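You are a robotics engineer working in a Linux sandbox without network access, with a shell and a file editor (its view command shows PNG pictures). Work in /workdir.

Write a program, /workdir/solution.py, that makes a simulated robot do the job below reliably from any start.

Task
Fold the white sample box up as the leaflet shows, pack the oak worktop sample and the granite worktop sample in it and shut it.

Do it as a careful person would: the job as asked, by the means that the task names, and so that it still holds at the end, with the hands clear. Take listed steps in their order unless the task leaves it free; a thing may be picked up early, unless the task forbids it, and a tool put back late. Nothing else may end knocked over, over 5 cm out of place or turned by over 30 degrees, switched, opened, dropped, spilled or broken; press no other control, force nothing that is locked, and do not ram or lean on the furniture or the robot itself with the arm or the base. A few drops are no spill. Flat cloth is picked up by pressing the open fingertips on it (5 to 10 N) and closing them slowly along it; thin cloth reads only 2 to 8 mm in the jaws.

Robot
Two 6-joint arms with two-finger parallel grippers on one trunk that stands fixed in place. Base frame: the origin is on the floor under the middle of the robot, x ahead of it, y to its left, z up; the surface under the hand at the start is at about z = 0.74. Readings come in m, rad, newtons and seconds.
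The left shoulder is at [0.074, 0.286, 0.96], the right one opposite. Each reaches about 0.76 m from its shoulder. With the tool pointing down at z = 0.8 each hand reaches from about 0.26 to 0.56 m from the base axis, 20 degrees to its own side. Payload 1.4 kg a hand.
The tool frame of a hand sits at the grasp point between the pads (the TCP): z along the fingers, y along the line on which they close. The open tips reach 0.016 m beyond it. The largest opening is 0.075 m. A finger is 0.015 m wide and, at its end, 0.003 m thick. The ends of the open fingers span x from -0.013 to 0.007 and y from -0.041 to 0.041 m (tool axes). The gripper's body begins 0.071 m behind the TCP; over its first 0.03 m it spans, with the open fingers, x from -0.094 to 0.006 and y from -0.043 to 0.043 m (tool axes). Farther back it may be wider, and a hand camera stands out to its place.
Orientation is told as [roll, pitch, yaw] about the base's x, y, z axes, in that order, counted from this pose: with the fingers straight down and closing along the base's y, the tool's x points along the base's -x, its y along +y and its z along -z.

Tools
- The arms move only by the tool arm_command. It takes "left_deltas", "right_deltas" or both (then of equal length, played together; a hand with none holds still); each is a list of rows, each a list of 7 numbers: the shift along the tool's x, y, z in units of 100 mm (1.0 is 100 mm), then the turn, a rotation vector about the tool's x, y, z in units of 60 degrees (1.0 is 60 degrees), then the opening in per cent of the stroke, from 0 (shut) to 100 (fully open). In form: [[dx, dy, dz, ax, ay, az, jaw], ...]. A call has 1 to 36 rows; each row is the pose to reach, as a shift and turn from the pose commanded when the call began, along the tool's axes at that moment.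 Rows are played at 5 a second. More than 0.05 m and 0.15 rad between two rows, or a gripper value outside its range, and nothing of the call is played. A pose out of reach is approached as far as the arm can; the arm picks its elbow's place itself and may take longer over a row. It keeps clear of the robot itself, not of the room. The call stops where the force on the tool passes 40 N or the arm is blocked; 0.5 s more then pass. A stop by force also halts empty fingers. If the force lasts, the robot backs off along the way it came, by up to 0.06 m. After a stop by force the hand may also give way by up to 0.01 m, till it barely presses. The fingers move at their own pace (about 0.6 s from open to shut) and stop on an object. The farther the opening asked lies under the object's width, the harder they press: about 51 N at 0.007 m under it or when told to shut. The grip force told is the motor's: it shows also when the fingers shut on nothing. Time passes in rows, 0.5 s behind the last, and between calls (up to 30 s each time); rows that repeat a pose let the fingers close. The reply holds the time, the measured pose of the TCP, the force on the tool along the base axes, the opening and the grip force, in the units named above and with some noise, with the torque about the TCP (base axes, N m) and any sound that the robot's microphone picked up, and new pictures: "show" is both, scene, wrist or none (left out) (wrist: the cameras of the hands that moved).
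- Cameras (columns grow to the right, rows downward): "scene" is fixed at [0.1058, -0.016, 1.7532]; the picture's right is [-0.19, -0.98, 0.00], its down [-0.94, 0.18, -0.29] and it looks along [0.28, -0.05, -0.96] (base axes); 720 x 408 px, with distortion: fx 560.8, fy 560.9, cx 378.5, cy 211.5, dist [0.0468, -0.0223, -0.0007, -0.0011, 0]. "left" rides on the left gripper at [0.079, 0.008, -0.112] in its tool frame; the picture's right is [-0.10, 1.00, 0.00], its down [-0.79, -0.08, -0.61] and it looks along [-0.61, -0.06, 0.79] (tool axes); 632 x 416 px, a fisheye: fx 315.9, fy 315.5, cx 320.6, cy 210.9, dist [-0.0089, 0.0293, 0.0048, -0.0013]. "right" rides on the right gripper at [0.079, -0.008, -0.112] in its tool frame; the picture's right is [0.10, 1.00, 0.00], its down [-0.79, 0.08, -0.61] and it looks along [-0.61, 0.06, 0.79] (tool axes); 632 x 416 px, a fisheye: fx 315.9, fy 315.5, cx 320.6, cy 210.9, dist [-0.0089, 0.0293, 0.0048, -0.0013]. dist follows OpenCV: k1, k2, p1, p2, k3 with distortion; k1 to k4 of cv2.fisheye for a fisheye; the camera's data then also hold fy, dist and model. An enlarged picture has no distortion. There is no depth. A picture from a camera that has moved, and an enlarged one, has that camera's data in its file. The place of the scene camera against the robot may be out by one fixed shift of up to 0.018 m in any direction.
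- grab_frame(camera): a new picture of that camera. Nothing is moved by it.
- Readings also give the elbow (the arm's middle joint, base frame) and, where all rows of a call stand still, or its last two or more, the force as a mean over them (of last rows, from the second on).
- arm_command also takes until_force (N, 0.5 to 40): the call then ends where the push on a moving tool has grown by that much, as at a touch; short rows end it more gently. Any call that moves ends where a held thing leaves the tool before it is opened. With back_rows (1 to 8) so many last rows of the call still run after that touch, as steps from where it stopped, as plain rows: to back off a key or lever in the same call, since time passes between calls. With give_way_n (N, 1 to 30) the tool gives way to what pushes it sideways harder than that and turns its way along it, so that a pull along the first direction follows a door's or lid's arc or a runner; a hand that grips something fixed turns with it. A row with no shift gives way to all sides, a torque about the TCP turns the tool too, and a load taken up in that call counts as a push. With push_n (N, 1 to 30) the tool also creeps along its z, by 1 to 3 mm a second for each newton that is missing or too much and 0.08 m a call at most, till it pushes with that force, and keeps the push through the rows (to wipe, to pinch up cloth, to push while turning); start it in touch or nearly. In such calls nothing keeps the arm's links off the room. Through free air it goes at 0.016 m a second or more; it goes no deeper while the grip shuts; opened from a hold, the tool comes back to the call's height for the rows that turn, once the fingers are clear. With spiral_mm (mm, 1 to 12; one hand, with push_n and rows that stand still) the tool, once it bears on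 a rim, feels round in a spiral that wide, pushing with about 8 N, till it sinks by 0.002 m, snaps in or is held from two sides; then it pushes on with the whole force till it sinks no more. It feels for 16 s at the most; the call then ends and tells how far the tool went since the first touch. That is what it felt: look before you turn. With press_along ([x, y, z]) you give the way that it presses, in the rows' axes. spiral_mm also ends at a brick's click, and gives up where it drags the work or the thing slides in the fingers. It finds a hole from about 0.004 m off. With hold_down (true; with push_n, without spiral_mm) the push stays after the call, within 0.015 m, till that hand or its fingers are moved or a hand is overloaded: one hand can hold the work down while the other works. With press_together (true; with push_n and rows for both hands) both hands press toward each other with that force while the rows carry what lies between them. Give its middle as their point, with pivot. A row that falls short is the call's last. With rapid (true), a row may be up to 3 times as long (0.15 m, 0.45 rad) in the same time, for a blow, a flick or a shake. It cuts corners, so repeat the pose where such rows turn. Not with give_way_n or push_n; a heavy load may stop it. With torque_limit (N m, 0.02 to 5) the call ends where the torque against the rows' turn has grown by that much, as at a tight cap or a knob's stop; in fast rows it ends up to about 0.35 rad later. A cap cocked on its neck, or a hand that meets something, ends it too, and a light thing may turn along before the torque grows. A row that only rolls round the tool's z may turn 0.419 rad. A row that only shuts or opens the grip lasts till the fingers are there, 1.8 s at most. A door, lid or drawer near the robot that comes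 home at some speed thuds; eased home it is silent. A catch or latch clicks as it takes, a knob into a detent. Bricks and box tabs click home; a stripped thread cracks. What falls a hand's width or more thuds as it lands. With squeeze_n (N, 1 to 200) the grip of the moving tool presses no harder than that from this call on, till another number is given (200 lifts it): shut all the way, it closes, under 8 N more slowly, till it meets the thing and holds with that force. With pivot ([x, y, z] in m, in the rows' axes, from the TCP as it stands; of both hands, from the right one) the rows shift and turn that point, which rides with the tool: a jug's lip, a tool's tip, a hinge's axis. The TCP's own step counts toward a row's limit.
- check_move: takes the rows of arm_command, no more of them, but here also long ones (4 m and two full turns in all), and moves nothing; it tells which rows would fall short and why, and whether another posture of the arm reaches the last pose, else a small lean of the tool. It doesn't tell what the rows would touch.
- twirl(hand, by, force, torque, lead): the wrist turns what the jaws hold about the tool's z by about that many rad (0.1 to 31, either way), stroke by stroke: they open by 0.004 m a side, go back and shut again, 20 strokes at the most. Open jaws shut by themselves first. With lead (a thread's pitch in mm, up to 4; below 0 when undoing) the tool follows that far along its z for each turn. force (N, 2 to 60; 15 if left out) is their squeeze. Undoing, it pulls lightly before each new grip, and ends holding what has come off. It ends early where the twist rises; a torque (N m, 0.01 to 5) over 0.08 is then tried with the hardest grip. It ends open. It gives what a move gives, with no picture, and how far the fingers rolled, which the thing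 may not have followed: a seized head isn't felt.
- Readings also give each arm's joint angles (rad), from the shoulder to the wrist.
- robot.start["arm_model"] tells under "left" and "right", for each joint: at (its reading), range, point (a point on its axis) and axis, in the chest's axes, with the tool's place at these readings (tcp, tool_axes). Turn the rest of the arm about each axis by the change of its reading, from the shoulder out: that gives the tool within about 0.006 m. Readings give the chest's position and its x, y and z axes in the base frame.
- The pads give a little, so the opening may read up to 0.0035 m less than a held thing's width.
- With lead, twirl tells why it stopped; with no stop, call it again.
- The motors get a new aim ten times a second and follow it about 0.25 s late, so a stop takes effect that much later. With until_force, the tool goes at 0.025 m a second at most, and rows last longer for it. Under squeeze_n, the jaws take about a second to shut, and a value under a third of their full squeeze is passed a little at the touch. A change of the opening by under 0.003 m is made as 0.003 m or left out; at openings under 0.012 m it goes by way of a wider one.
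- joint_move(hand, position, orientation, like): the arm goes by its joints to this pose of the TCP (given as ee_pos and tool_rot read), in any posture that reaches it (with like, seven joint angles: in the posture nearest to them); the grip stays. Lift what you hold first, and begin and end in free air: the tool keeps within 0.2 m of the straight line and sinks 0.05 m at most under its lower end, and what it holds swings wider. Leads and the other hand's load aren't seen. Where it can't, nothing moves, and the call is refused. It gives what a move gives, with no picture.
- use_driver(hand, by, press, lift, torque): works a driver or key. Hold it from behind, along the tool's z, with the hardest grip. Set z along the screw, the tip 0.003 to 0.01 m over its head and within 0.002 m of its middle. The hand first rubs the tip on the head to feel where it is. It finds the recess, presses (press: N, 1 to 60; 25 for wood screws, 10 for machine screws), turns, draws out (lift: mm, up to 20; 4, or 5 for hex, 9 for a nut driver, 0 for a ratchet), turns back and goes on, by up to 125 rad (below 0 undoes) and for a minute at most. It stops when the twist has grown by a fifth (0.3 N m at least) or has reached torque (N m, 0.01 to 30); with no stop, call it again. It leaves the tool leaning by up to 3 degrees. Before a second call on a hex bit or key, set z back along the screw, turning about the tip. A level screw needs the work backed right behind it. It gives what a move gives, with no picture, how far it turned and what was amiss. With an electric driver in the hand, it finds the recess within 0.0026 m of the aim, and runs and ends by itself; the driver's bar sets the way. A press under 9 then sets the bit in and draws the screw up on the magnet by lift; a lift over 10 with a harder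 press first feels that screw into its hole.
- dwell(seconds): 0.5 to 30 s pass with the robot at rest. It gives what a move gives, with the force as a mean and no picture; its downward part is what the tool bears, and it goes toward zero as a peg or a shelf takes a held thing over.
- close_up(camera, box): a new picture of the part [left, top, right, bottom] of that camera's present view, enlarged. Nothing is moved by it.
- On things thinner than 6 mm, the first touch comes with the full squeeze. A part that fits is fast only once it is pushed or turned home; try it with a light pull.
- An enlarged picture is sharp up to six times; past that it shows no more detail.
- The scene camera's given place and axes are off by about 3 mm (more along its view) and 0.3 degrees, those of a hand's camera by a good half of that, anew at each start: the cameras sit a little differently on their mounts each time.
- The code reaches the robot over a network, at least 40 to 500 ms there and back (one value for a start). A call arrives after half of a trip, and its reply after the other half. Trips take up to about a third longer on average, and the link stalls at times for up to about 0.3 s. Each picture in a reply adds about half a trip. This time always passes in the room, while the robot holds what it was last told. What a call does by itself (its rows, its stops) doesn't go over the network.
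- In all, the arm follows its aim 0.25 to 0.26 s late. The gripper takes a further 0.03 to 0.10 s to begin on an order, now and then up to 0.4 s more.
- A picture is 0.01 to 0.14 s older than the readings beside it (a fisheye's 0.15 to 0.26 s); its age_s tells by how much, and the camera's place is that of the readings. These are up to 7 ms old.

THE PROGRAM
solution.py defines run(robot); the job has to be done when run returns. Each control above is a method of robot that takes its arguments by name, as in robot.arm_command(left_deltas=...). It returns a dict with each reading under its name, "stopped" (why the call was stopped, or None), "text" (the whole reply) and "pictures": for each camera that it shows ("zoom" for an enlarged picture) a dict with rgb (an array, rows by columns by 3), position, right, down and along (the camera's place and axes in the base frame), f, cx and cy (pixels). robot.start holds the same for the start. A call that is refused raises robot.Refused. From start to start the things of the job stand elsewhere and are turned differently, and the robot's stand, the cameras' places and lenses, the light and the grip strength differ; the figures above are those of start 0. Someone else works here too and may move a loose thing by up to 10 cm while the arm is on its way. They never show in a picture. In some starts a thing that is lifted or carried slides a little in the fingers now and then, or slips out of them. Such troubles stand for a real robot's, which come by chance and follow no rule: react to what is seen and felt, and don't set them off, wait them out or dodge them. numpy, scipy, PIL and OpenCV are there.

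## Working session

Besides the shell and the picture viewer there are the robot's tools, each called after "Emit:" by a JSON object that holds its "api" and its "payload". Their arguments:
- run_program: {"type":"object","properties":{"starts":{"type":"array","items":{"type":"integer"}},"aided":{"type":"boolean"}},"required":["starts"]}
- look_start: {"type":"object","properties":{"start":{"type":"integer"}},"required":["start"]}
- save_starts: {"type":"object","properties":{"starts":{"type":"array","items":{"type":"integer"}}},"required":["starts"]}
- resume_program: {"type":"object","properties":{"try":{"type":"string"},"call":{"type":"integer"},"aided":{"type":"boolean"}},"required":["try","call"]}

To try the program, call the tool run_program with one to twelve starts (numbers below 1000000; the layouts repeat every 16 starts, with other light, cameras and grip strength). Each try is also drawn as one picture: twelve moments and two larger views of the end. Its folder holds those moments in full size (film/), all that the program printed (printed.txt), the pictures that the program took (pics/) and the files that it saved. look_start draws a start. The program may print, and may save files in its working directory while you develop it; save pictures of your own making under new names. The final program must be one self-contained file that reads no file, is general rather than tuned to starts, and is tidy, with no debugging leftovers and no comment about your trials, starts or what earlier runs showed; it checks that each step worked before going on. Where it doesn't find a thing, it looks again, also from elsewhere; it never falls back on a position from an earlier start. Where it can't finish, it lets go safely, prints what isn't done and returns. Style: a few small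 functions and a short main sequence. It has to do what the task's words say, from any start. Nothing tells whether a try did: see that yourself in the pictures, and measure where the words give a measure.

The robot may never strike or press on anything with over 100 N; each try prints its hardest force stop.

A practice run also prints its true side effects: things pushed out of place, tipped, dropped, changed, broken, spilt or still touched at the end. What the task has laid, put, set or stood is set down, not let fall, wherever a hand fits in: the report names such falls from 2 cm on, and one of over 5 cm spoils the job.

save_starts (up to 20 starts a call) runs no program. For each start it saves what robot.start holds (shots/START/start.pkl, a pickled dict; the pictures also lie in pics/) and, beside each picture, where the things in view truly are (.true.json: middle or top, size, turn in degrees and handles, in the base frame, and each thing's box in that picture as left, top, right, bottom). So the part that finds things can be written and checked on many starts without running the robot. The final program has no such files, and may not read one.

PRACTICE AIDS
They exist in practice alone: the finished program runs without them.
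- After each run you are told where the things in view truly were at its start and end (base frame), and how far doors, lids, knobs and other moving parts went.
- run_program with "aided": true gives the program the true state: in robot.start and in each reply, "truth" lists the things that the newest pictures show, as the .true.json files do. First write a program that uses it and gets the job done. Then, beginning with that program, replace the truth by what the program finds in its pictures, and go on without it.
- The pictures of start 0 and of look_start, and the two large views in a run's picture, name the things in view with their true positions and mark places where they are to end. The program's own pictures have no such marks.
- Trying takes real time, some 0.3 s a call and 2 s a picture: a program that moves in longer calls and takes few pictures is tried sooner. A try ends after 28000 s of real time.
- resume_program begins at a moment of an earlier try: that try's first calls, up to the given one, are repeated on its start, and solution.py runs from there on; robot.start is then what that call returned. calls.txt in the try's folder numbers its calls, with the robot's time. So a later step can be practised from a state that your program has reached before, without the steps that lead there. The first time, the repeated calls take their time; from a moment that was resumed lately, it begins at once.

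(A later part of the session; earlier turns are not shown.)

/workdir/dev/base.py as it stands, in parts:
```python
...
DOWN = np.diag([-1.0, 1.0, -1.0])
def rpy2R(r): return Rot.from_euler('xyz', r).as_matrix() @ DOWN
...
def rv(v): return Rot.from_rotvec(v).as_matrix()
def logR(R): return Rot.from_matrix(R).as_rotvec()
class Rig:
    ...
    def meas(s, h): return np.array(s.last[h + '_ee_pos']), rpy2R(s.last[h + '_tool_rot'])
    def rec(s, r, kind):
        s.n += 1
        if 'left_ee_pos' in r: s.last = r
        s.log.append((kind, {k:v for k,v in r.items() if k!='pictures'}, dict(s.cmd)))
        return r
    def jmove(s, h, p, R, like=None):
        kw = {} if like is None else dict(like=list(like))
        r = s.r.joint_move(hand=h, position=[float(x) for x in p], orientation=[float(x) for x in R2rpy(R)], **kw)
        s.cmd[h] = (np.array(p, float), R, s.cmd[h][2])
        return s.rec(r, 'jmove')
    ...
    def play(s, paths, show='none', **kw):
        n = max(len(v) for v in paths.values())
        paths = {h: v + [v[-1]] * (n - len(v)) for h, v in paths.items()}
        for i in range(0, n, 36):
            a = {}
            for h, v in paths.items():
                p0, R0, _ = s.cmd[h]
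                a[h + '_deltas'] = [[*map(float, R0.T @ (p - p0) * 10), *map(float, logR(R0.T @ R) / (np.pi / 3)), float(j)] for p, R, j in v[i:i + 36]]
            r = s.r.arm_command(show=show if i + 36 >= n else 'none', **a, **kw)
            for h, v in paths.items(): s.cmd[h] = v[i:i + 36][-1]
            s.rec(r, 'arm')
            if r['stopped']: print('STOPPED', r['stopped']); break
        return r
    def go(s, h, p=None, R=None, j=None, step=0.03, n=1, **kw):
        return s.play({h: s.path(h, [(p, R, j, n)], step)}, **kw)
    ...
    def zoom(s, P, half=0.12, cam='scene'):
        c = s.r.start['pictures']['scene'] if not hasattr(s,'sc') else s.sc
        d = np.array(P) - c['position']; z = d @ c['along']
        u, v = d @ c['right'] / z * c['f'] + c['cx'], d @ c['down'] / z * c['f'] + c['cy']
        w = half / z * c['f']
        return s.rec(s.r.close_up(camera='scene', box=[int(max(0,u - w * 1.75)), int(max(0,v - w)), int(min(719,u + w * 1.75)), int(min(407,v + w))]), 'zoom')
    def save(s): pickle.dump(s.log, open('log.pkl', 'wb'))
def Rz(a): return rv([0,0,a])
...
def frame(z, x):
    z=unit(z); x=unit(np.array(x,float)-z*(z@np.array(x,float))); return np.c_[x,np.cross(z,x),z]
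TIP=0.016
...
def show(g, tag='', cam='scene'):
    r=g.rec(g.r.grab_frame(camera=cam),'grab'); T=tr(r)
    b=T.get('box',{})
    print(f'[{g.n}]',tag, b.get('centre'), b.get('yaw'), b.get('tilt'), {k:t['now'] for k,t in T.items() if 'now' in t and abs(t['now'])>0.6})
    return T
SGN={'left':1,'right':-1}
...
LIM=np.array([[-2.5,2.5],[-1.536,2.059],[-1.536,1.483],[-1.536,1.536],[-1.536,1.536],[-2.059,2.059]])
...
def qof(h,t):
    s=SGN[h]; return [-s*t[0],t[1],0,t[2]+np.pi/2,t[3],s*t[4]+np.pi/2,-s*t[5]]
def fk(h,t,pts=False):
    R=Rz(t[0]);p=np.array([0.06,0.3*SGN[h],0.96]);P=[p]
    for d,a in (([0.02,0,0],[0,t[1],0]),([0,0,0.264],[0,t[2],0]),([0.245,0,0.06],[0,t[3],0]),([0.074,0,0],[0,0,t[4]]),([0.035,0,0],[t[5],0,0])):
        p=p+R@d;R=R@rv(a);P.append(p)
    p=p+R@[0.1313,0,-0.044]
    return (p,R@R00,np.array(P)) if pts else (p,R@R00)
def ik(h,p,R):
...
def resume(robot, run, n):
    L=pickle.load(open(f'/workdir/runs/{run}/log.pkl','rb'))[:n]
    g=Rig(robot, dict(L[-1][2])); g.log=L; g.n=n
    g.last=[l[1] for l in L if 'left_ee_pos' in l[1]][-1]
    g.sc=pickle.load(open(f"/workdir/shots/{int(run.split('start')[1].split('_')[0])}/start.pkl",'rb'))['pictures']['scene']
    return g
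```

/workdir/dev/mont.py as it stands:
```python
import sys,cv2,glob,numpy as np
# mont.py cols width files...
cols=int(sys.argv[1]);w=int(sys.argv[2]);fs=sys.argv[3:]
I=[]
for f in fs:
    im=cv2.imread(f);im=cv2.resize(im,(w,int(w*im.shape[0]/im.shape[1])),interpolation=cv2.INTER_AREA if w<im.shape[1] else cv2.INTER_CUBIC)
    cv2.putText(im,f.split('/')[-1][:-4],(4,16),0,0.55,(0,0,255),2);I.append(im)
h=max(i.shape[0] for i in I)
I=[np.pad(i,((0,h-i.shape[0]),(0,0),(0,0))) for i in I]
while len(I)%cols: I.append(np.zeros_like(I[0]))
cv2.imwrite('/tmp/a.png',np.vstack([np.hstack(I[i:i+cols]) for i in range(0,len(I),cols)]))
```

```bash
cd /workdir/dev; cat >> base.py <<'E'
def jac(h,t,pt=None):
    p,R,P=fk(h,t,True); pt=p if pt is None else pt
    Q=Rz(t[0]);y=Q[:,1];Q=Q@rv([0,t[1]+t[2]+t[3],0])
    ax=np.array([[0,0,1.],y,y,y,Q[:,2],R[:,2]])
    return np.vstack([np.cross(ax,pt-P).T,ax.T])
E
python3 - <<'E'
from base import *
import glob
X=[];Y=[]
for run,h,rng in (('003_start8','right',range(0,14)),('005_start10','right',range(9,30)),('007_start8','right',range(5,22)),('010_start8','right',range(5,28))):
    L=pickle.load(open(f'/workdir/runs/{run}/log.pkl','rb'))
    for i in rng:
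        k,r,c=L[i]
        if k not in('arm','dwell'): continue
        t=ik(h,np.array(r[h+'_ee_pos']),rpy2R(r[h+'_tool_rot']));tc=ik(h,*c[h][:2])
        tau=jac(h,t).T@np.r_[r[h+'_force'],r[h+'_ft_torque']]
        X.append(t-tc);Y.append(tau)
X=np.array(X);Y=np.array(Y)
for j in range(6):
    A=np.c_[X[:,j],np.ones(len(X))];k=np.linalg.lstsq(A,Y[:,j],rcond=None)[0]
    print(j,k,np.std(Y[:,j]-A@k),np.std(Y[:,j]),'free err',np.round(X[:14,j]*1e3))
E
```

```text
0 [61.0132  0.0529] 0.2130324409047801 0.4736944809483916 free err [ 5.  5. -0. -5. -3. -4.  3.  3.  2.  2.  2.  2.  1. -0.]
1 [49.7351  0.1711] 0.5803609320614012 1.018866934171545 free err [-13. -14.  16.   8. -12.  -9.  -2.  11.   8.  10.   7. -12. -10.   9.]
2 [93.1976 -0.0721] 0.6269615757516716 1.0718394634037798 free err [ 15.  15.  -2.  -4.  12.  10.  -0.  -3.  12.  12.  -3.  -8. -10.  -4.]
3 [15.3073  0.18  ] 0.5899414445126371 0.776728078124509 free err [-8. -8. -0.  2. -5. -7. -3.  2. -7. -8.  1.  5.  7. -0.]
4 [11.179   0.0283] 0.12786312350793178 0.21876330153013485 free err [5. 5. 6. 7. 8. 8. 7. 6. 6. 6. 7. 6. 7. 1.]
5 [12.0154  0.0031] 0.0838655228429102 0.14807489265422452 free err [10. 10.  3. -3. -3. -2.  7. 10.  7.  7.  7.  7.  8. -0.]
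```

```bash
cd /workdir/dev; cat >> base.py <<'E'
KP=np.array([80,80,80,10,10,10.]); DB=np.array([4,11,11,6,6,7])*1e-3
def pose(g,h): return g.meas(h)
def track(g,h,wps,f=(0,0,TIP),step=0.02,astep=0.1):
    """wps: (point, R, jaw, force, n) of the tool point f; returns command rows."""
    f=np.array(f,float)
    if not hasattr(g,'F'): g.F={k:np.zeros(3) for k in SGN}; g.tg={}
    pm,Rm=g.meas(h); tp=ik(h,pm,Rm)
    pt,R0=g.tg.get(h,(pm,Rm)); p0=pt+R0@f; j0=g.cmd[h][2]; F0=g.F[h]; rows=[]; s=np.zeros(6)
    for w in wps:
        p,R,j,F,n=(list(w)+[None]*5)[:5]
        p=p0 if p is None else np.array(p,float);R=R0 if R is None else R;j=j0 if j is None else j
        F=np.zeros(3) if F is None else np.array(F,float);a=logR(R@R0.T)
        n=int(max(n or 1,np.ceil(np.linalg.norm(p-p0)/step-1e-6),np.ceil(np.linalg.norm(a)/astep-1e-6),np.ceil(np.linalg.norm(F-F0)/3)))
        for i in range(1,n+1):
            u=i/n;pi=p0+(p-p0)*u;Ri=rv(a*u)@R0;Fi=F0+(F-F0)*u
            t=ik(h,pi-Ri@f,Ri)
            if t is None or (t<LIM[:,0]).any() or (t>LIM[:,1]).any(): raise ValueError(f'unreachable {h} {pi} {t}')
            d=t-tp; s=np.where(np.abs(d)>3e-4,np.clip(d/0.002,-1,1),s); tp=t
            rows.append(fk(h,t+DB*s+jac(h,t,pi)[:3].T@Fi/KP)+(j0+(j-j0)*u,))
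        p0,R0,j0,F0=p,R,j,F
    g.tg[h]=(p0-R0@f,R0); g.F[h]=F0
    out=[];prev=g.cmd[h]
    for r in rows:
        n=int(max(1,np.ceil(np.linalg.norm(r[0]-prev[0])/0.048),np.ceil(np.linalg.norm(logR(r[1]@prev[1].T))/0.145)))
        a=logR(r[1]@prev[1].T)
        out+=[(prev[0]+(r[0]-prev[0])*i/n,rv(a*i/n)@prev[1],r[2]) for i in range(1,n+1)];prev=r
    return out
def mv(g,h,wps,f=(0,0,TIP),step=0.02,**kw): return g.play({h:track(g,h,wps,f,step)},**kw)
def jm(g,h,p,R,f=(0,0,TIP)):
    p=np.array(p)-R@np.array(f,float)
    g.jmove(h,p,R,like=qof(h,ik(h,p,R)))
    if not hasattr(g,'F'): g.F={k:np.zeros(3) for k in SGN}; g.tg={}
    g.tg[h]=(p,R); g.F[h]=np.zeros(3)
E
cat > e6.py <<'E'
def run(robot):
    g = Rig(robot)
    C=np.array([0.435,-0.031,0.74]);B=Rz(np.radians(4))
    W=lambda x,y,z: C+B@np.array([x,y,z])
    def rp(h,t,f=(0,0,TIP)):
        p,R=g.meas(h); print('   ',h,t,'tip',np.round(1e3*B.T@(p+R@np.array(f)-C),1),'F',g.last[h+'_force'],'tilt',np.round(np.degrees(logR(R@g.tg[h][1].T)),1))
    RL=B@frame([0.15,-0.3,-1],[-1,0.3,0])
    g.jmove('right',[0.33,-0.3,0.9],DOWN)
    jm(g,'left',W(0.05,0.05,0.05),RL)
    mv(g,'left',[(W(0.05,0.05,0.015),None,0,None,3)]);rp('left','')
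    mv(g,'left',[(W(0.05,0.05,0.005),None,0,[0,0,-4],3)]);rp('left','')
    mv(g,'left',[(W(-0.025,0.05,0.005),None,0,[-2,0,-4],8)]);rp('left','')
    mv(g,'left',[(None,None,0,[0,0,-12],3)]);rp('left','')
    T=show(g)
    C=np.r_[T['box']['centre'][:2],0.74];B=Rz(np.radians(T['box']['yaw']))
    if C[0]>0.38: return g.save()
    RR=B@frame([0.3,0.1,-1],[0,-1,0])
    jm(g,'right',W(-0.13,-0.04,0.06),RR)
    mv(g,'right',[(W(-0.152,-0.04,0.01),None,0,None,4),(W(-0.152,-0.04,-0.025),None,0,None,4)]);rp('right','down'); show(g,cam='right')
    RR=B@frame([0.55,0.1,-1],[0,-1,0])
    for x,z in ((-0.135,-0.02),(-0.122,-0.005),(-0.122,0.01),(-0.112,0.025),(-0.1,0.03),(-0.087,0.033)):
        mv(g,'right',[(W(x,-0.04,z),RR,0,None,3)]); rp('right',(x,z)); show(g,cam='right')
    g.zoom(W(-0.1,0,0))
    mv(g,'right',[(W(-0.135,-0.04,0.02),RR,0,None,3)]); show(g,'released',cam='right')
    g.rec(robot.dwell(seconds=5),'dwell'); show(g,'later',cam='right')
    g.zoom(W(-0.1,0,0))
    g.save()
E
cat base.py e6.py > ../solution.py
```

```text
(no output)
```

Emit:
{"api": "run_program", "payload": {"starts": [8], "aided": true}}

```text
start 8: the program ran to its end; ended at 9 s after 7 calls; force stops 0; side effects: sample box is still touched; picture: runs/012_start8/film.png
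truly, at the start (base frame, m): white sample box middle [0.435, -0.031, 0.741], turned 4.0 degrees; oak worktop sample middle [0.518, 0.355, 0.75], turned 154.0 degrees; white sample box inside top [0.435, -0.03, 0.743], turned 4.0 degrees; granite worktop sample middle [0.533, -0.407, 0.75], turned 36.0 degrees; white sample box left lid wing middle [0.321, 0.162, 0.741], turned to 0.0 degrees (shut 90.0, open 0.0); white sample box left front ear middle [0.331, -0.141, 0.741], turned to -0.0 degrees (shut 90.0, open 0.0); white sample box lid middle [0.421, 0.165, 0.741], turned to 0.0 degrees (shut 90.0, open 0.0); white sample box lid flap middle [0.415, 0.257, 0.741], turned to 0.0 degrees (shut 90.0, open 0.0); white sample box inner wall middle [0.446, -0.188, 0.741], turned to 0.0 degrees (shut 90.0, open 0.0); white sample box wall top middle [0.444, -0.16, 0.741], turned to -0.0 degrees (shut 90.0, open 0.0); white sample box left back ear middle [0.317, 0.061, 0.741], turned to 0.0 degrees (shut 90.0, open 0.0); white sample box back wall middle [0.428, 0.07, 0.741], turned to -0.0 degrees (shut 90.0, open 0.0); white sample box front wall middle [0.442, -0.132, 0.741], turned to -0.0 degrees (shut 90.0, open 0.0); white sample box left side middle [0.324, -0.039, 0.741], turned to 0.0 degrees (shut 90.0, open 0.0); white sample box right lid wing middle [0.521, 0.176, 0.741], turned to 0.0 degrees (shut 90.0, open 0.0); white sample box right back ear middle [0.539, 0.077, 0.741], turned to 0.0 degrees (shut 90.0, open 0.0)
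truly, at the end (base frame, m): white sample box middle [0.383, -0.036, 0.741], turned 4.0 degrees; oak worktop sample middle [0.518, 0.355, 0.75], turned 154.0 degrees; white sample box inside top [0.382, -0.034, 0.743], turned 4.0 degrees; granite worktop sample middle [0.533, -0.407, 0.75], turned 36.0 degrees; white sample box back wall middle [0.376, 0.065, 0.741], turned to 0.1 degrees (shut 90.0, open 0.0); white sample box right back ear middle [0.486, 0.072, 0.742], turned to 0.1 degrees (shut 90.0, open 0.0); white sample box right side middle [0.493, -0.028, 0.742], turned to 0.1 degrees (shut 90.0, open 0.0); white sample box lid middle [0.369, 0.161, 0.742], turned to -0.0 degrees (shut 90.0, open 0.0); white sample box left back ear middle [0.265, 0.057, 0.742], turned to 0.2 degrees (shut 90.0, open 0.0); white sample box left side middle [0.272, -0.044, 0.742], turned to 0.2 degrees (shut 90.0, open 0.0); white sample box right lid wing middle [0.469, 0.171, 0.742], turned to 0.0 degrees (shut 90.0, open 0.0); white sample box front wall middle [0.389, -0.137, 0.742], turned to -0.0 degrees (shut 90.0, open 0.0); white sample box right front ear middle [0.5, -0.131, 0.742], turned to -0.0 degrees (shut 90.0, open 0.0); white sample box wall top middle [0.391, -0.165, 0.742], turned to 0.0 degrees (shut 90.0, open 0.0); white sample box left lid wing middle [0.268, 0.157, 0.742], turned to 0.0 degrees (shut 90.0, open 0.0); white sample box inner wall middle [0.393, -0.192, 0.742], turned to 0.0 degrees (shut 90.0, open 0.0)
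truly, parts that move: white sample box left lid wing turns from 90 (shut) to 0 (open) degrees: 0 at the start, 0 to 0 on the way, 0 at the end; white sample box left front ear turns from 90 (shut) to 0 (open) degrees: -0 at the start, -0 to -0 on the way, -0 at the end; white sample box lid turns from 90 (shut) to 0 (open) degrees: 0 at the start, 0 to 0 on the way, -0 at the end; white sample box lid flap turns from 90 (shut) to 0 (open) degrees: 0 at the start, 0 to 0 on the way, 0 at the end; white sample box inner wall turns from 90 (shut) to 0 (open) degrees: 0 at the start, 0 to 0 on the way, 0 at the end; white sample box wall top turns from 90 (shut) to 0 (open) degrees: -0 at the start, -0 to -0 on the way, 0 at the end; white sample box left back ear turns from 90 (shut) to 0 (open) degrees: 0 at the start, 0 to 0.2 on the way, 0.2 at the end; white sample box back wall turns from 90 (shut) to 0 (open) degrees: -0 at the start, -0 to 0.1 on the way, 0.1 at the end
    left  tip [47.5 49.7 13.3] F [4.1, -2.0, 0.8] tilt [-0.1  0.3 -0.5]
    left  tip [48.9 54.   5.4] F [-1.5, 2.5, 7.9] tilt [0.6 0.4 0.5]
    left  tip [-19.4  50.6   6.3] F [4.7, -1.1, 3.2] tilt [ 0.3 -1.3  0.2]
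    left  tip [-19.2  52.4   3.8] F [3.0, -1.1, 14.0] tilt [ 0.7 -1.3  0.5]
[7]  [0.383, -0.036, 0.741] 4.0 0 {}
```

```bash
cd /workdir/dev; python3 - <<'E'
s=open('e6.py').read()
a=s.index("    RL=B@");b=s.index("    T=show(g)")
s=s[:a]+s[b:]
s=s.replace("g = Rig(robot)","g = resume(robot,'012_start8',6)").replace("C[0]>0.38","C[0]>0.39")
open('e6.py','w').write(s)
E
cat base.py e6.py > ../solution.py
```

```text
(no output)
```

Emit:
{"api": "resume_program", "payload": {"try": "012_start8", "call": 6, "aided": true}}

```text
start 8: the program ran to its end; ended at 28 s after 22 calls; force stops 0; side effects: sample box is still touched; picture: runs/013_start8/film.png
truly, at the start (base frame, m): white sample box middle [0.435, -0.031, 0.741], turned 4.0 degrees; oak worktop sample middle [0.518, 0.355, 0.75], turned 154.0 degrees; white sample box inside top [0.435, -0.03, 0.743], turned 4.0 degrees; granite worktop sample middle [0.533, -0.407, 0.75], turned 36.0 degrees; white sample box left lid wing middle [0.321, 0.162, 0.741], turned to 0.0 degrees (shut 90.0, open 0.0); white sample box left front ear middle [0.331, -0.141, 0.741], turned to -0.0 degrees (shut 90.0, open 0.0); white sample box lid middle [0.421, 0.165, 0.741], turned to 0.0 degrees (shut 90.0, open 0.0); white sample box lid flap middle [0.415, 0.257, 0.741], turned to 0.0 degrees (shut 90.0, open 0.0); white sample box inner wall middle [0.446, -0.188, 0.741], turned to 0.0 degrees (shut 90.0, open 0.0); white sample box wall top middle [0.444, -0.16, 0.741], turned to -0.0 degrees (shut 90.0, open 0.0); white sample box left back ear middle [0.317, 0.061, 0.741], turned to 0.0 degrees (shut 90.0, open 0.0); white sample box back wall middle [0.428, 0.07, 0.741], turned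 to -0.0 degrees (shut 90.0, open 0.0); white sample box front wall middle [0.442, -0.132, 0.741], turned to -0.0 degrees (shut 90.0, open 0.0); white sample box left side middle [0.324, -0.039, 0.741], turned to 0.0 degrees (shut 90.0, open 0.0); white sample box right lid wing middle [0.521, 0.176, 0.741], turned to 0.0 degrees (shut 90.0, open 0.0); white sample box right back ear middle [0.539, 0.077, 0.741], turned to 0.0 degrees (shut 90.0, open 0.0)
truly, at the end (base frame, m): white sample box middle [0.382, -0.036, 0.741], turned 4.0 degrees; oak worktop sample middle [0.518, 0.355, 0.75], turned 154.0 degrees; white sample box inside top [0.382, -0.034, 0.743], turned 4.0 degrees; granite worktop sample middle [0.533, -0.407, 0.75], turned 36.0 degrees; white sample box back wall middle [0.376, 0.065, 0.741], turned to 0.1 degrees (shut 90.0, open 0.0); white sample box right back ear middle [0.486, 0.072, 0.742], turned to 0.1 degrees (shut 90.0, open 0.0); white sample box right side middle [0.493, -0.029, 0.742], turned to 0.1 degrees (shut 90.0, open 0.0); white sample box left side middle [0.272, -0.044, 0.742], turned to 0.2 degrees (shut 90.0, open 0.0); white sample box left front ear middle [0.279, -0.146, 0.742], turned to -0.0 degrees (shut 90.0, open 0.0); white sample box lid middle [0.369, 0.161, 0.742], turned to -0.1 degrees (shut 90.0, open 0.0); white sample box left back ear middle [0.265, 0.057, 0.742], turned to 0.2 degrees (shut 90.0, open 0.0); white sample box right lid wing middle [0.469, 0.171, 0.742], turned to 0.0 degrees (shut 90.0, open 0.0); white sample box front wall middle [0.389, -0.137, 0.742], turned to -0.0 degrees (shut 90.0, open 0.0); white sample box right front ear middle [0.5, -0.131, 0.742], turned to -0.0 degrees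 (shut 90.0, open 0.0); white sample box wall top middle [0.391, -0.165, 0.742], turned to 0.0 degrees (shut 90.0, open 0.0); white sample box left lid wing middle [0.268, 0.157, 0.742], turned to 0.0 degrees (shut 90.0, open 0.0)
truly, parts that move: white sample box left lid wing turns from 90 (shut) to 0 (open) degrees: 0 at the start, 0 to 0 on the way, 0 at the end; white sample box left front ear turns from 90 (shut) to 0 (open) degrees: -0 at the start, -0 to -0 on the way, -0 at the end; white sample box lid turns from 90 (shut) to 0 (open) degrees: 0 at the start, -0.1 to 0 on the way, -0.1 at the end; white sample box lid flap turns from 90 (shut) to 0 (open) degrees: 0 at the start, 0 to 0 on the way, 0 at the end; white sample box inner wall turns from 90 (shut) to 0 (open) degrees: 0 at the start, 0 to 0 on the way, -0 at the end; white sample box wall top turns from 90 (shut) to 0 (open) degrees: -0 at the start, -0 to -0 on the way, 0 at the end; white sample box left back ear turns from 90 (shut) to 0 (open) degrees: 0 at the start, 0 to 0.2 on the way, 0.2 at the end; white sample box back wall turns from 90 (shut) to 0 (open) degrees: -0 at the start, -0 to 0.1 on the way, 0.1 at the end
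[7]  [0.383, -0.036, 0.741] 4.0 0 {}
    right down tip [-131.7  -40.    56.8] F [0.4, 0.3, 1.2] tilt [ 0.2  0.3 -0. ]
[10]  [0.383, -0.036, 0.741] 4.0 0 {}
    right (-0.135, -0.02) tip [-115.9  -41.7   59.6] F [1.9, 0.7, 0.8] tilt [-0.6  0.7 -0. ]
[12]  [0.383, -0.036, 0.741] 4.0 0 {}
    right (-0.122, -0.005) tip [-98.4 -34.3  79. ] F [-1.5, -1.5, -2.3] tilt [ 0.7 -0.1  0.3]
[14]  [0.383, -0.036, 0.741] 4.0 0 {}
    right (-0.122, 0.01) tip [-99.4 -34.4  93.5] F [-0.1, -0.9, -2.8] tilt [ 0.4 -0.2  0.2]
[16]  [0.383, -0.036, 0.741] 4.0 0 {}
    right (-0.112, 0.025) tip [-87.9 -35.3 108.9] F [-1.6, -1.3, -3.1] tilt [ 0.6 -0.   0. ]
[18]  [0.383, -0.036, 0.741] 4.0 0 {}
    right (-0.1, 0.03) tip [-76.6 -34.5 116.1] F [-1.8, -1.9, 0.1] tilt [ 0.9 -0.3  0.4]
[20]  [0.383, -0.036, 0.741] 4.0 0 {}
    right (-0.087, 0.033) tip [-64.9 -36.5 115.8] F [-2.9, -1.3, 1.2] tilt [ 0.3 -0.1  0.1]
[22]  [0.383, -0.036, 0.741] 4.0 0 {}
[25] released [0.382, -0.036, 0.741] 4.0 0 {}
[27] later [0.382, -0.036, 0.741] 4.0 0 {}
```

```bash
cd /workdir/dev; python3 - <<'E'
from base import *
L=pickle.load(open('/workdir/runs/013_start8/log.pkl','rb'))
for i in (7,8,10): print(L[i][1]['text'][:250].split('time_s')[0], '|', L[i][1]['text'][-400:].split('right_elbow')[-1], [k for k in L[i][1] if not k.startswith(('left','right'))])
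print(L[8][1]['text'])
E
```

```text
 | : [0.0971, -0.238, 1.2191]
chest position: [-0.0002, -0.0, 0.96]
chest axes: [[1.0, 0.0, 0.0002], [0.0, 1.0, 0.0], [-0.0002, 0.0, 1.0]] ['stopped', 'text', 'time_s', 'chest position', 'chest axes', 'truth']
 | : [0.0971, -0.238, 1.2191]
right hand out of reach, approached as far as the arm can: row 1 (row 1: the arm would meet the robot's body; short by 0.014 m and 0.017 rad)
right joints allow a turn about the tool's z of: [2.793, 0.0]
chest position: [-0.0002, -0.0, 0.96]
chest axes: [[1.0, 0.0, 0.0002], [0.0, 1.0, 0.0], [-0.0002, 0.0, 1.0]] ['stopped', 'text', 'time_s', 'chest position', 'chest axes', 'truth']
 | : [0.0929, -0.2359, 1.219]
right joints allow a turn about the tool's z of: [2.793, -0.175]
chest position: [-0.0002, -0.0, 0.96]
chest axes: [[1.0, 0.0, 0.0002], [0.0, 1.0, 0.0], [-0.0002, 0.0, 1.0]] ['stopped', 'text', 'time_s', 'chest position', 'chest axes', 'truth']
time_s: 11.0
left_ee_pos: [0.4091, 0.0238, 0.7592]
left_tool_rot: [-0.228, -0.234, -0.164]
left_force: [1.2, 0.0, 14.0]
left_ft_torque: [0.09, -0.1, -0.02]
left_opening: 0.0
left_grasp_force: 41.0
left_joint angles: [0.586, 0.787, 0.0, 1.655, 0.394, 1.456, 0.414]
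left_elbow: [0.2319, 0.185, 1.146]
right_ee_pos: [0.25, -0.087, 0.8121]
right_tool_rot: [-0.287, -0.096, 1.667]
right_force: [0.4, 0.3, 1.2]
right_ft_torque: [-0.02, 0.06, -0.01]
right_opening: 0.056
right_grasp_force: 0.0
right_joint angles: [1.037, 0.201, 0.0, 2.36, 0.335, 1.745, -0.639]
right_elbow: [0.0971, -0.238, 1.2191]
right hand out of reach, approached as far as the arm can: row 1 (row 1: the arm would meet the robot's body; short by 0.014 m and 0.017 rad)
right joints allow a turn about the tool's z of: [2.793, 0.0]
chest position: [-0.0002, -0.0, 0.96]
chest axes: [[1.0, 0.0, 0.0002], [0.0, 1.0, 0.0], [-0.0002, 0.0, 1.0]]
```

```bash
cd /workdir/dev; python3 - <<'E'
s=open('base.py').read()
s=s.replace("            if r['stopped']: print","            if 'out of reach' in r['text']: print('SHORT',[l for l in r['text'].split('\\n') if 'out of reach' in l])\n            if r['stopped']: print")
open('base.py','w').write(s)
E
cat > e6.py <<'E'
def run(robot):
    g = Rig(robot)
    C=np.array([0.452,-0.148,0.74]);B=Rz(np.radians(-2))
    W=lambda x,y,z: C+B@np.array([x,y,z])
    def rp(h,t,f=(0,0,TIP)):
        p,R=g.meas(h); print('   ',h,t,'tip',np.round(1e3*B.T@(p+R@np.array(f)-C),1),'F',g.last[h+'_force'],'tilt',np.round(np.degrees(logR(R@g.tg[h][1].T)),1))
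    RL=B@frame([0.3,-0.5,-1],[-1,0.8,0])
    jm(g,'left',W(0.03,0.06,0.05),RL)
    mv(g,'left',[(W(0.03,0.06,0.015),None,0,None,3),(W(0.03,0.06,0.005),None,0,[0,0,-4],3),(W(-0.02,0.06,0.005),None,0,[-2,0,-4],8),(None,None,0,[0,0,-12],3)]);rp('left','')
    T=show(g)
    C=np.r_[T['box']['centre'][:2],0.74];B=Rz(np.radians(T['box']['yaw']))
    if C[0]>0.435: return g.save()
    RR=B@frame([0.3,0.1,-1],[0,-1,0])
    jm(g,'right',W(-0.14,-0.04,0.06),RR)
    mv(g,'right',[(W(-0.152,-0.04,0.01),None,0,None,4),(W(-0.152,-0.04,-0.022),None,0,None,4)]);rp('right','down'); show(g,cam='right')
    RR=B@frame([0.5,0.1,-1],[0,-1,0])
    for x,z in ((-0.135,-0.02),(-0.122,-0.005),(-0.122,0.01),(-0.112,0.025),(-0.1,0.03),(-0.087,0.033)):
        mv(g,'right',[(W(x,-0.04,z),RR,0,None,3)]); rp('right',(x,z)); show(g,cam='right')
    g.zoom(W(-0.1,0,0))
    mv(g,'right',[(W(-0.135,-0.04,0.02),RR,0,None,3)]); show(g,'released',cam='right')
    g.rec(robot.dwell(seconds=5),'dwell'); show(g,'later',cam='right')
    g.zoom(W(-0.1,0,0))
    g.save()
E
cat base.py e6.py > ../solution.py
```

```text
(no output)
```

Emit:
{"api": "run_program", "payload": {"starts": [9], "aided": true}}

```text
start 9: the program ran to its end; ended at 30 s after 24 calls; force stops 0; side effects: sample box is still touched; picture: runs/014_start9/film.png
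truly, at the start (base frame, m): white sample box middle [0.452, -0.148, 0.741], turned -2.0 degrees; oak worktop sample middle [0.483, 0.27, 0.75], turned 48.0 degrees; white sample box inside top [0.452, -0.147, 0.743], turned -2.0 degrees; granite worktop sample middle [0.45, -0.548, 0.75], turned -160.0 degrees; white sample box left front ear middle [0.338, -0.248, 0.741], turned to -0.0 degrees (shut 90.0, open 0.0); white sample box left side middle [0.341, -0.145, 0.741], turned to 0.0 degrees (shut 90.0, open 0.0); white sample box wall top middle [0.448, -0.277, 0.741], turned to -0.0 degrees (shut 90.0, open 0.0); white sample box front wall middle [0.449, -0.25, 0.741], turned to -0.0 degrees (shut 90.0, open 0.0); white sample box inner wall middle [0.448, -0.305, 0.741], turned to 0.0 degrees (shut 90.0, open 0.0); white sample box left back ear middle [0.344, -0.045, 0.741], turned to 0.0 degrees (shut 90.0, open 0.0); white sample box right front ear middle [0.56, -0.254, 0.741], turned to -0.0 degrees (shut 90.0, open 0.0); white sample box back wall middle [0.455, -0.047, 0.741], turned to -0.0 degrees (shut 90.0, open 0.0); white sample box right side middle [0.563, -0.151, 0.741], turned to 0.0 degrees (shut 90.0, open 0.0); white sample box lid flap middle [0.46, 0.14, 0.741], turned to 0.0 degrees (shut 90.0, open 0.0); white sample box left lid wing middle [0.357, 0.055, 0.741], turned to 0.0 degrees (shut 90.0, open 0.0); short pine block middle [0.6, 0.68, 0.91], turned -5.0 degrees
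truly, at the end (base frame, m): white sample box middle [0.427, -0.15, 0.741], turned 0.0 degrees; oak worktop sample middle [0.483, 0.27, 0.75], turned 48.0 degrees; white sample box inside top [0.427, -0.148, 0.743], turned 0.0 degrees; granite worktop sample middle [0.45, -0.548, 0.75], turned -160.0 degrees; white sample box back wall middle [0.428, -0.049, 0.742], turned to 0.2 degrees (shut 90.0, open 0.0); white sample box left side middle [0.316, -0.149, 0.742], turned to 0.4 degrees (shut 90.0, open 0.0); white sample box left front ear middle [0.315, -0.252, 0.742], turned to -0.0 degrees (shut 90.0, open 0.0); white sample box left back ear middle [0.317, -0.049, 0.742], turned to 1.3 degrees (shut 90.0, open 0.0); white sample box right back ear middle [0.539, -0.05, 0.742], turned to 1.2 degrees (shut 90.0, open 0.0); white sample box right side middle [0.538, -0.151, 0.742], turned to 0.0 degrees (shut 90.0, open 0.0); white sample box lid middle [0.428, 0.047, 0.742], turned to -0.2 degrees (shut 90.0, open 0.0); white sample box left lid wing middle [0.328, 0.051, 0.742], turned to -0.0 degrees (shut 90.0, open 0.0); white sample box front wall middle [0.426, -0.251, 0.742], turned to 0.0 degrees (shut 90.0, open 0.0); white sample box right lid wing middle [0.529, 0.05, 0.742], turned to 0.0 degrees (shut 90.0, open 0.0); white sample box wall top middle [0.426, -0.279, 0.742], turned to -0.1 degrees (shut 90.0, open 0.0); white sample box inner wall middle [0.426, -0.307, 0.742], turned to -0.0 degrees (shut 90.0, open 0.0)
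truly, parts that move: white sample box left front ear turns from 90 (shut) to 0 (open) degrees: -0 at the start, -0 to -0 on the way, -0 at the end; white sample box left side turns from 90 (shut) to 0 (open) degrees: 0 at the start, 0 to 5 on the way, 0.4 at the end; white sample box wall top turns from 90 (shut) to 0 (open) degrees: -0 at the start, -0.1 to -0 on the way, -0.1 at the end; white sample box front wall turns from 90 (shut) to 0 (open) degrees: -0 at the start, -0 to -0 on the way, 0 at the end; white sample box inner wall turns from 90 (shut) to 0 (open) degrees: 0 at the start, 0 to 0 on the way, -0 at the end; white sample box left back ear turns from 90 (shut) to 0 (open) degrees: 0 at the start, 0 to 1.3 on the way, 1.3 at the end; white sample box right front ear turns from 90 (shut) to 0 (open) degrees: -0 at the start, -0 to -0 on the way, -0 at the end; white sample box back wall turns from 90 (shut) to 0 (open) degrees: -0 at the start, -0 to 0.2 on the way, 0.2 at the end
    left  tip [-19.2  66.2  -2.5] F [3.7, -1.6, 9.8] tilt [ 1.3 -0.4  0.8]
[3]  [0.426, -0.15, 0.741] -1.0 0 {}
    right down tip [-156.3  -44.   -22.7] F [0.6, 1.7, 3.4] tilt [-0.5  0.7 -0. ]
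[6]  [0.426, -0.15, 0.741] -1.0 0 {}
    right (-0.135, -0.02) tip [-140.1  -43.7  -21.4] F [0.7, 0.2, 0.1] tilt [-0.7  0.6  0. ]
[8]  [0.426, -0.15, 0.741] -1.0 0 {}
    right (-0.122, -0.005) tip [-131.1  -39.3  -10.1] F [-2.0, 0.0, -4.7] tilt [0.1 2.2 0.7]
[10]  [0.426, -0.15, 0.742] -1.0 0 {'left side': 5.0}
    right (-0.122, 0.01) tip [-123.4  -39.2   10.7] F [-1.3, -1.6, -3.5] tilt [0.1 0.5 0.2]
[12]  [0.427, -0.15, 0.741] 0.0 0 {'left back ear': 1.3, 'right back ear': 1.3}
    right (-0.112, 0.025) tip [-109.8  -37.3   26.6] F [-0.7, 0.4, -2.6] tilt [ 0.3 -0.7 -0.1]
[14]  [0.427, -0.15, 0.741] 0.0 0 {'left back ear': 1.3, 'right back ear': 1.3}
    right (-0.1, 0.03) tip [-98.7 -38.2  30.9] F [-0.9, -0.3, -0.7] tilt [ 0.4 -0.5 -0. ]
[16]  [0.427, -0.15, 0.741] 0.0 0 {'left back ear': 1.3, 'right back ear': 1.3}
    right (-0.087, 0.033) tip [-85.5 -40.4  32.4] F [-1.2, -0.3, 0.3] tilt [-0.3 -0.  -0. ]
[18]  [0.427, -0.15, 0.741] 0.0 0 {'left back ear': 1.3, 'right back ear': 1.3}
[21] released [0.427, -0.15, 0.741] 0.0 0 {'left back ear': 1.3, 'right back ear': 1.3}
[23] later [0.427, -0.15, 0.741] 0.0 0 {'left back ear': 1.3, 'right back ear': 1.2}
```

```bash
cd /workdir; python3 dev/mont.py 2 632 $(ls runs/014_start9/pics/*right.png | sed -n 2,5p)
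```

```text
(no output)
```

View /tmp/a.png

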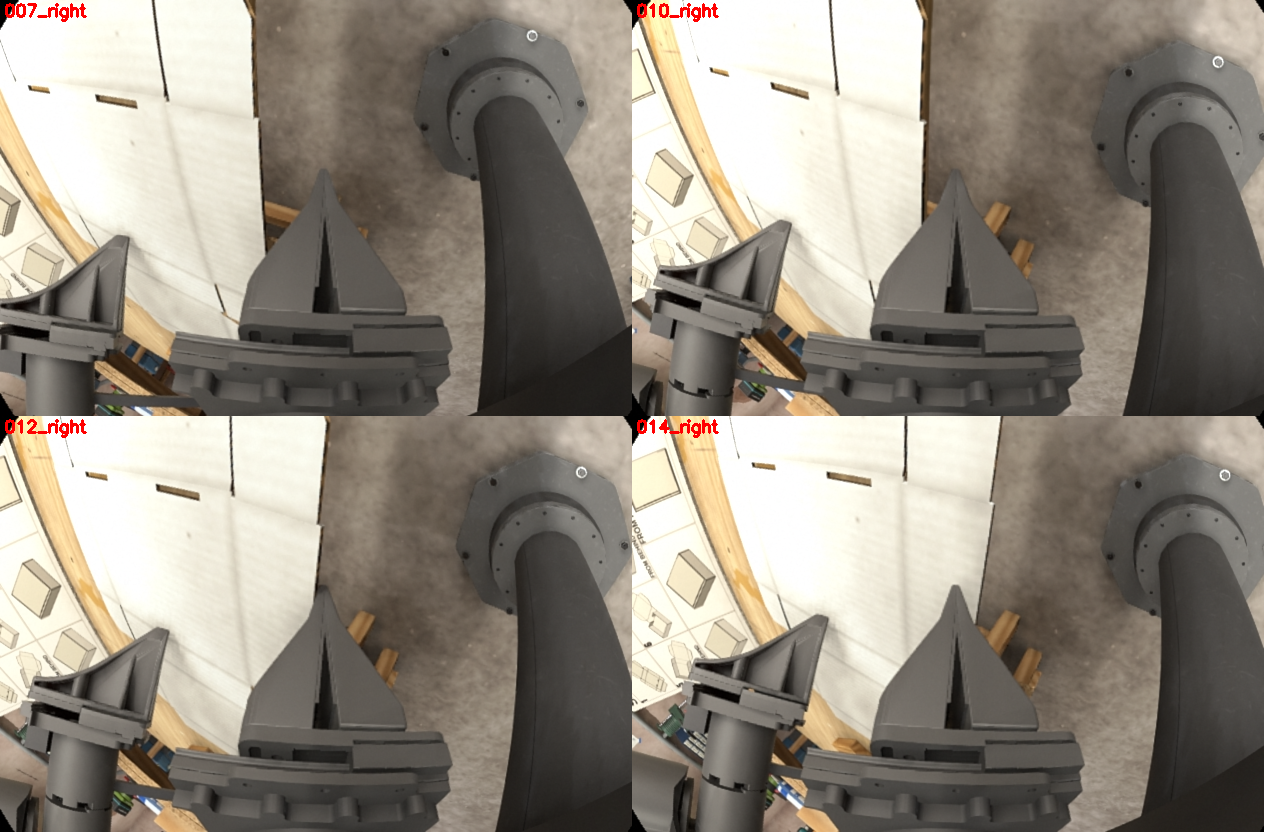

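```bash
cd /workdir/dev; python3 - <<'E'
s=open('e6.py').read()
s=s.replace("W(-0.02,0.06,0.005),None,0,[-2,0,-4],8)","W(-0.06,0.045,0.002),None,0,[-2,0,-4],10)").replace("W(0.03,0.06,","W(0.03,0.045,")
s=s.replace("for x,z in ((-0.135,-0.02),(-0.122,-0.005),(-0.122,0.01),(-0.112,0.025),(-0.1,0.03),(-0.087,0.033)):","for x,z in ((-0.125,-0.02),(-0.112,-0.012),(-0.108,-0.003),(-0.105,0.008),(-0.1,0.018),(-0.09,0.025),(-0.08,0.03)):")
s=s.replace("[0.5,0.1,-1]","[0.55,0.1,-1]").replace("C[0]>0.435","C[0]>0.40")
open('e6.py','w').write(s)
E
cat base.py e6.py > ../solution.py
```

```text
(no output)
```

Emit:
{"api": "run_program", "payload": {"starts": [9], "aided": true}}

```text
start 9: the program ran to its end; ended at 31 s after 26 calls; force stops 0; side effects: sample box is still touched; picture: runs/015_start9/film.png
truly, at the start (base frame, m): white sample box middle [0.452, -0.148, 0.741], turned -2.0 degrees; oak worktop sample middle [0.483, 0.27, 0.75], turned 48.0 degrees; white sample box inside top [0.452, -0.147, 0.743], turned -2.0 degrees; granite worktop sample middle [0.45, -0.548, 0.75], turned -160.0 degrees; white sample box left front ear middle [0.338, -0.248, 0.741], turned to -0.0 degrees (shut 90.0, open 0.0); white sample box left side middle [0.341, -0.145, 0.741], turned to 0.0 degrees (shut 90.0, open 0.0); white sample box wall top middle [0.448, -0.277, 0.741], turned to -0.0 degrees (shut 90.0, open 0.0); white sample box front wall middle [0.449, -0.25, 0.741], turned to -0.0 degrees (shut 90.0, open 0.0); white sample box inner wall middle [0.448, -0.305, 0.741], turned to 0.0 degrees (shut 90.0, open 0.0); white sample box left back ear middle [0.344, -0.045, 0.741], turned to 0.0 degrees (shut 90.0, open 0.0);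 white sample box right front ear middle [0.56, -0.254, 0.741], turned to -0.0 degrees (shut 90.0, open 0.0); white sample box back wall middle [0.455, -0.047, 0.741], turned to -0.0 degrees (shut 90.0, open 0.0); white sample box right side middle [0.563, -0.151, 0.741], turned to 0.0 degrees (shut 90.0, open 0.0); white sample box lid flap middle [0.46, 0.14, 0.741], turned to 0.0 degrees (shut 90.0, open 0.0); white sample box left lid wing middle [0.357, 0.055, 0.741], turned to 0.0 degrees (shut 90.0, open 0.0); short pine block middle [0.6, 0.68, 0.91], turned -5.0 degrees
truly, at the end (base frame, m): white sample box middle [0.397, -0.15, 0.741], turned -2.0 degrees; oak worktop sample middle [0.483, 0.27, 0.75], turned 48.0 degrees; white sample box inside top [0.397, -0.148, 0.743], turned -2.0 degrees; granite worktop sample middle [0.45, -0.548, 0.75], turned -160.0 degrees; white sample box back wall middle [0.401, -0.049, 0.741], turned to 0.0 degrees (shut 90.0, open 0.0); white sample box left side middle [0.286, -0.146, 0.742], turned to 0.1 degrees (shut 90.0, open 0.0); white sample box left back ear middle [0.29, -0.045, 0.742], turned to 0.1 degrees (shut 90.0, open 0.0); white sample box left front ear middle [0.283, -0.248, 0.742], turned to -0.0 degrees (shut 90.0, open 0.0); white sample box right back ear middle [0.512, -0.054, 0.742], turned to 0.1 degrees (shut 90.0, open 0.0); white sample box right side middle [0.509, -0.154, 0.742], turned to 0.1 degrees (shut 90.0, open 0.0); white sample box lid middle [0.405, 0.047, 0.741], turned to -0.0 degrees (shut 90.0, open 0.0); white sample box front wall middle [0.393, -0.251, 0.742], turned to 0.0 degrees (shut 90.0, open 0.0); white sample box left lid wing middle [0.305, 0.054, 0.742], turned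 to 0.0 degrees (shut 90.0, open 0.0); white sample box wall top middle [0.392, -0.279, 0.742], turned to 0.0 degrees (shut 90.0, open 0.0); white sample box right lid wing middle [0.506, 0.046, 0.742], turned to 0.0 degrees (shut 90.0, open 0.0); white sample box right front ear middle [0.504, -0.257, 0.742], turned to -0.0 degrees (shut 90.0, open 0.0)
truly, parts that move: white sample box left front ear turns from 90 (shut) to 0 (open) degrees: -0 at the start, -0 to -0 on the way, -0 at the end; white sample box left side turns from 90 (shut) to 0 (open) degrees: 0 at the start, 0 to 0.1 on the way, 0.1 at the end; white sample box wall top turns from 90 (shut) to 0 (open) degrees: -0 at the start, -0 to -0 on the way, 0 at the end; white sample box front wall turns from 90 (shut) to 0 (open) degrees: -0 at the start, -0 to -0 on the way, 0 at the end; white sample box inner wall turns from 90 (shut) to 0 (open) degrees: 0 at the start, 0 to 0 on the way, 0 at the end; white sample box left back ear turns from 90 (shut) to 0 (open) degrees: 0 at the start, 0 to 0.1 on the way, 0.1 at the end; white sample box right front ear turns from 90 (shut) to 0 (open) degrees: -0 at the start, -0 to -0 on the way, -0 at the end; white sample box back wall turns from 90 (shut) to 0 (open) degrees: -0 at the start, -0 to -0 on the way, 0 at the end
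    left  tip [-56.3  50.   -2.8] F [1.3, 0.8, 10.1] tilt [ 0.7 -0.9  0.9]
[3]  [0.397, -0.15, 0.741] -2.0 0 {}
SHORT ["right hand out of reach, approached as far as the arm can: row 2 (row 2: the arm would meet the robot's body; short by 0.008 m and 0.0 rad)"]
    right down tip [-147.3  -42.    40.9] F [0.5, -1.8, 1.3] tilt [-0.4  0.6  0.1]
[6]  [0.397, -0.15, 0.741] -2.0 0 {}
    right (-0.125, -0.02) tip [-120.1  -42.4   42.3] F [0.6, -0.2, 2.2] tilt [-0.6  0.5  0.2]
[8]  [0.397, -0.15, 0.741] -2.0 0 {}
    right (-0.112, -0.012) tip [-101.4  -37.3   52.5] F [0.0, -0.2, -2.3] tilt [ 0.3 -0.1  0. ]
[10]  [0.397, -0.15, 0.741] -2.0 0 {}
    right (-0.108, -0.003) tip [-98.1 -36.6  61.3] F [-0.9, -1.1, -2.1] tilt [0.1 0.  0.2]
[12]  [0.397, -0.15, 0.741] -2.0 0 {}
    right (-0.105, 0.008) tip [-94.1 -35.6  72.5] F [-0.8, 0.9, -1.4] tilt [ 0.4 -0.1  0.1]
[14]  [0.397, -0.15, 0.741] -2.0 0 {}
    right (-0.1, 0.018) tip [-89.9 -36.5  83. ] F [-1.0, 0.6, -2.0] tilt [ 0.2 -0.1 -0.1]
[16]  [0.397, -0.15, 0.741] -2.0 0 {}
    right (-0.09, 0.025) tip [-79.1 -36.1  91. ] F [-0.5, -0.5, -3.0] tilt [ 0.4 -0.3  0.3]
[18]  [0.397, -0.15, 0.741] -2.0 0 {}
    right (-0.08, 0.03) tip [-68.9 -35.8  97.2] F [-2.3, -1.6, 1.2] tilt [ 0.7 -0.7 -0.1]
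[20]  [0.397, -0.15, 0.741] -2.0 0 {}
[23] released [0.397, -0.15, 0.741] -2.0 0 {}
[25] later [0.397, -0.15, 0.741] -2.0 0 {}
```

```bash
cd /workdir/dev; cat > e7.py <<'E'
import re
def run(robot):
    g = Rig(robot); rng=np.random.default_rng(0); out=[]
    def probe(h,p,R,j):
        p0,R0,_=g.cmd[h]
        row=[*map(float,R0.T@(p-p0)*10),*map(float,logR(R0.T@R)/(np.pi/3)),float(j)]
        return robot.check_move(**{h+'_deltas':[row]})
    g.jmove('left',[0.3,0.55,0.95],DOWN)
    for i,(z,x) in enumerate([([0,0,-1],[-1,0,0]),([0,0,-1],[0,-1,0]),([0.5,0,-1],[0,-1,0]),([0,0,-1],[1,-1.5,0])]):
        R=frame(z,x)
        for zz in (0.79,0.9):
            try: jm(g,'right',[0.4,-0.05,zz],R)
            except Exception as e: print(e); continue
            for j in (0,100):
                g.go('right',j=j,n=1)
                r=probe('right',g.cmd['right'][0]+[-0.25,0,0],R,j)
                print(z,x,zz,j,r['text'][:330].replace('\n',' | '))
    print(list(r))
E
cat base.py e7.py > ../solution.py
```

```text
(no output)
```

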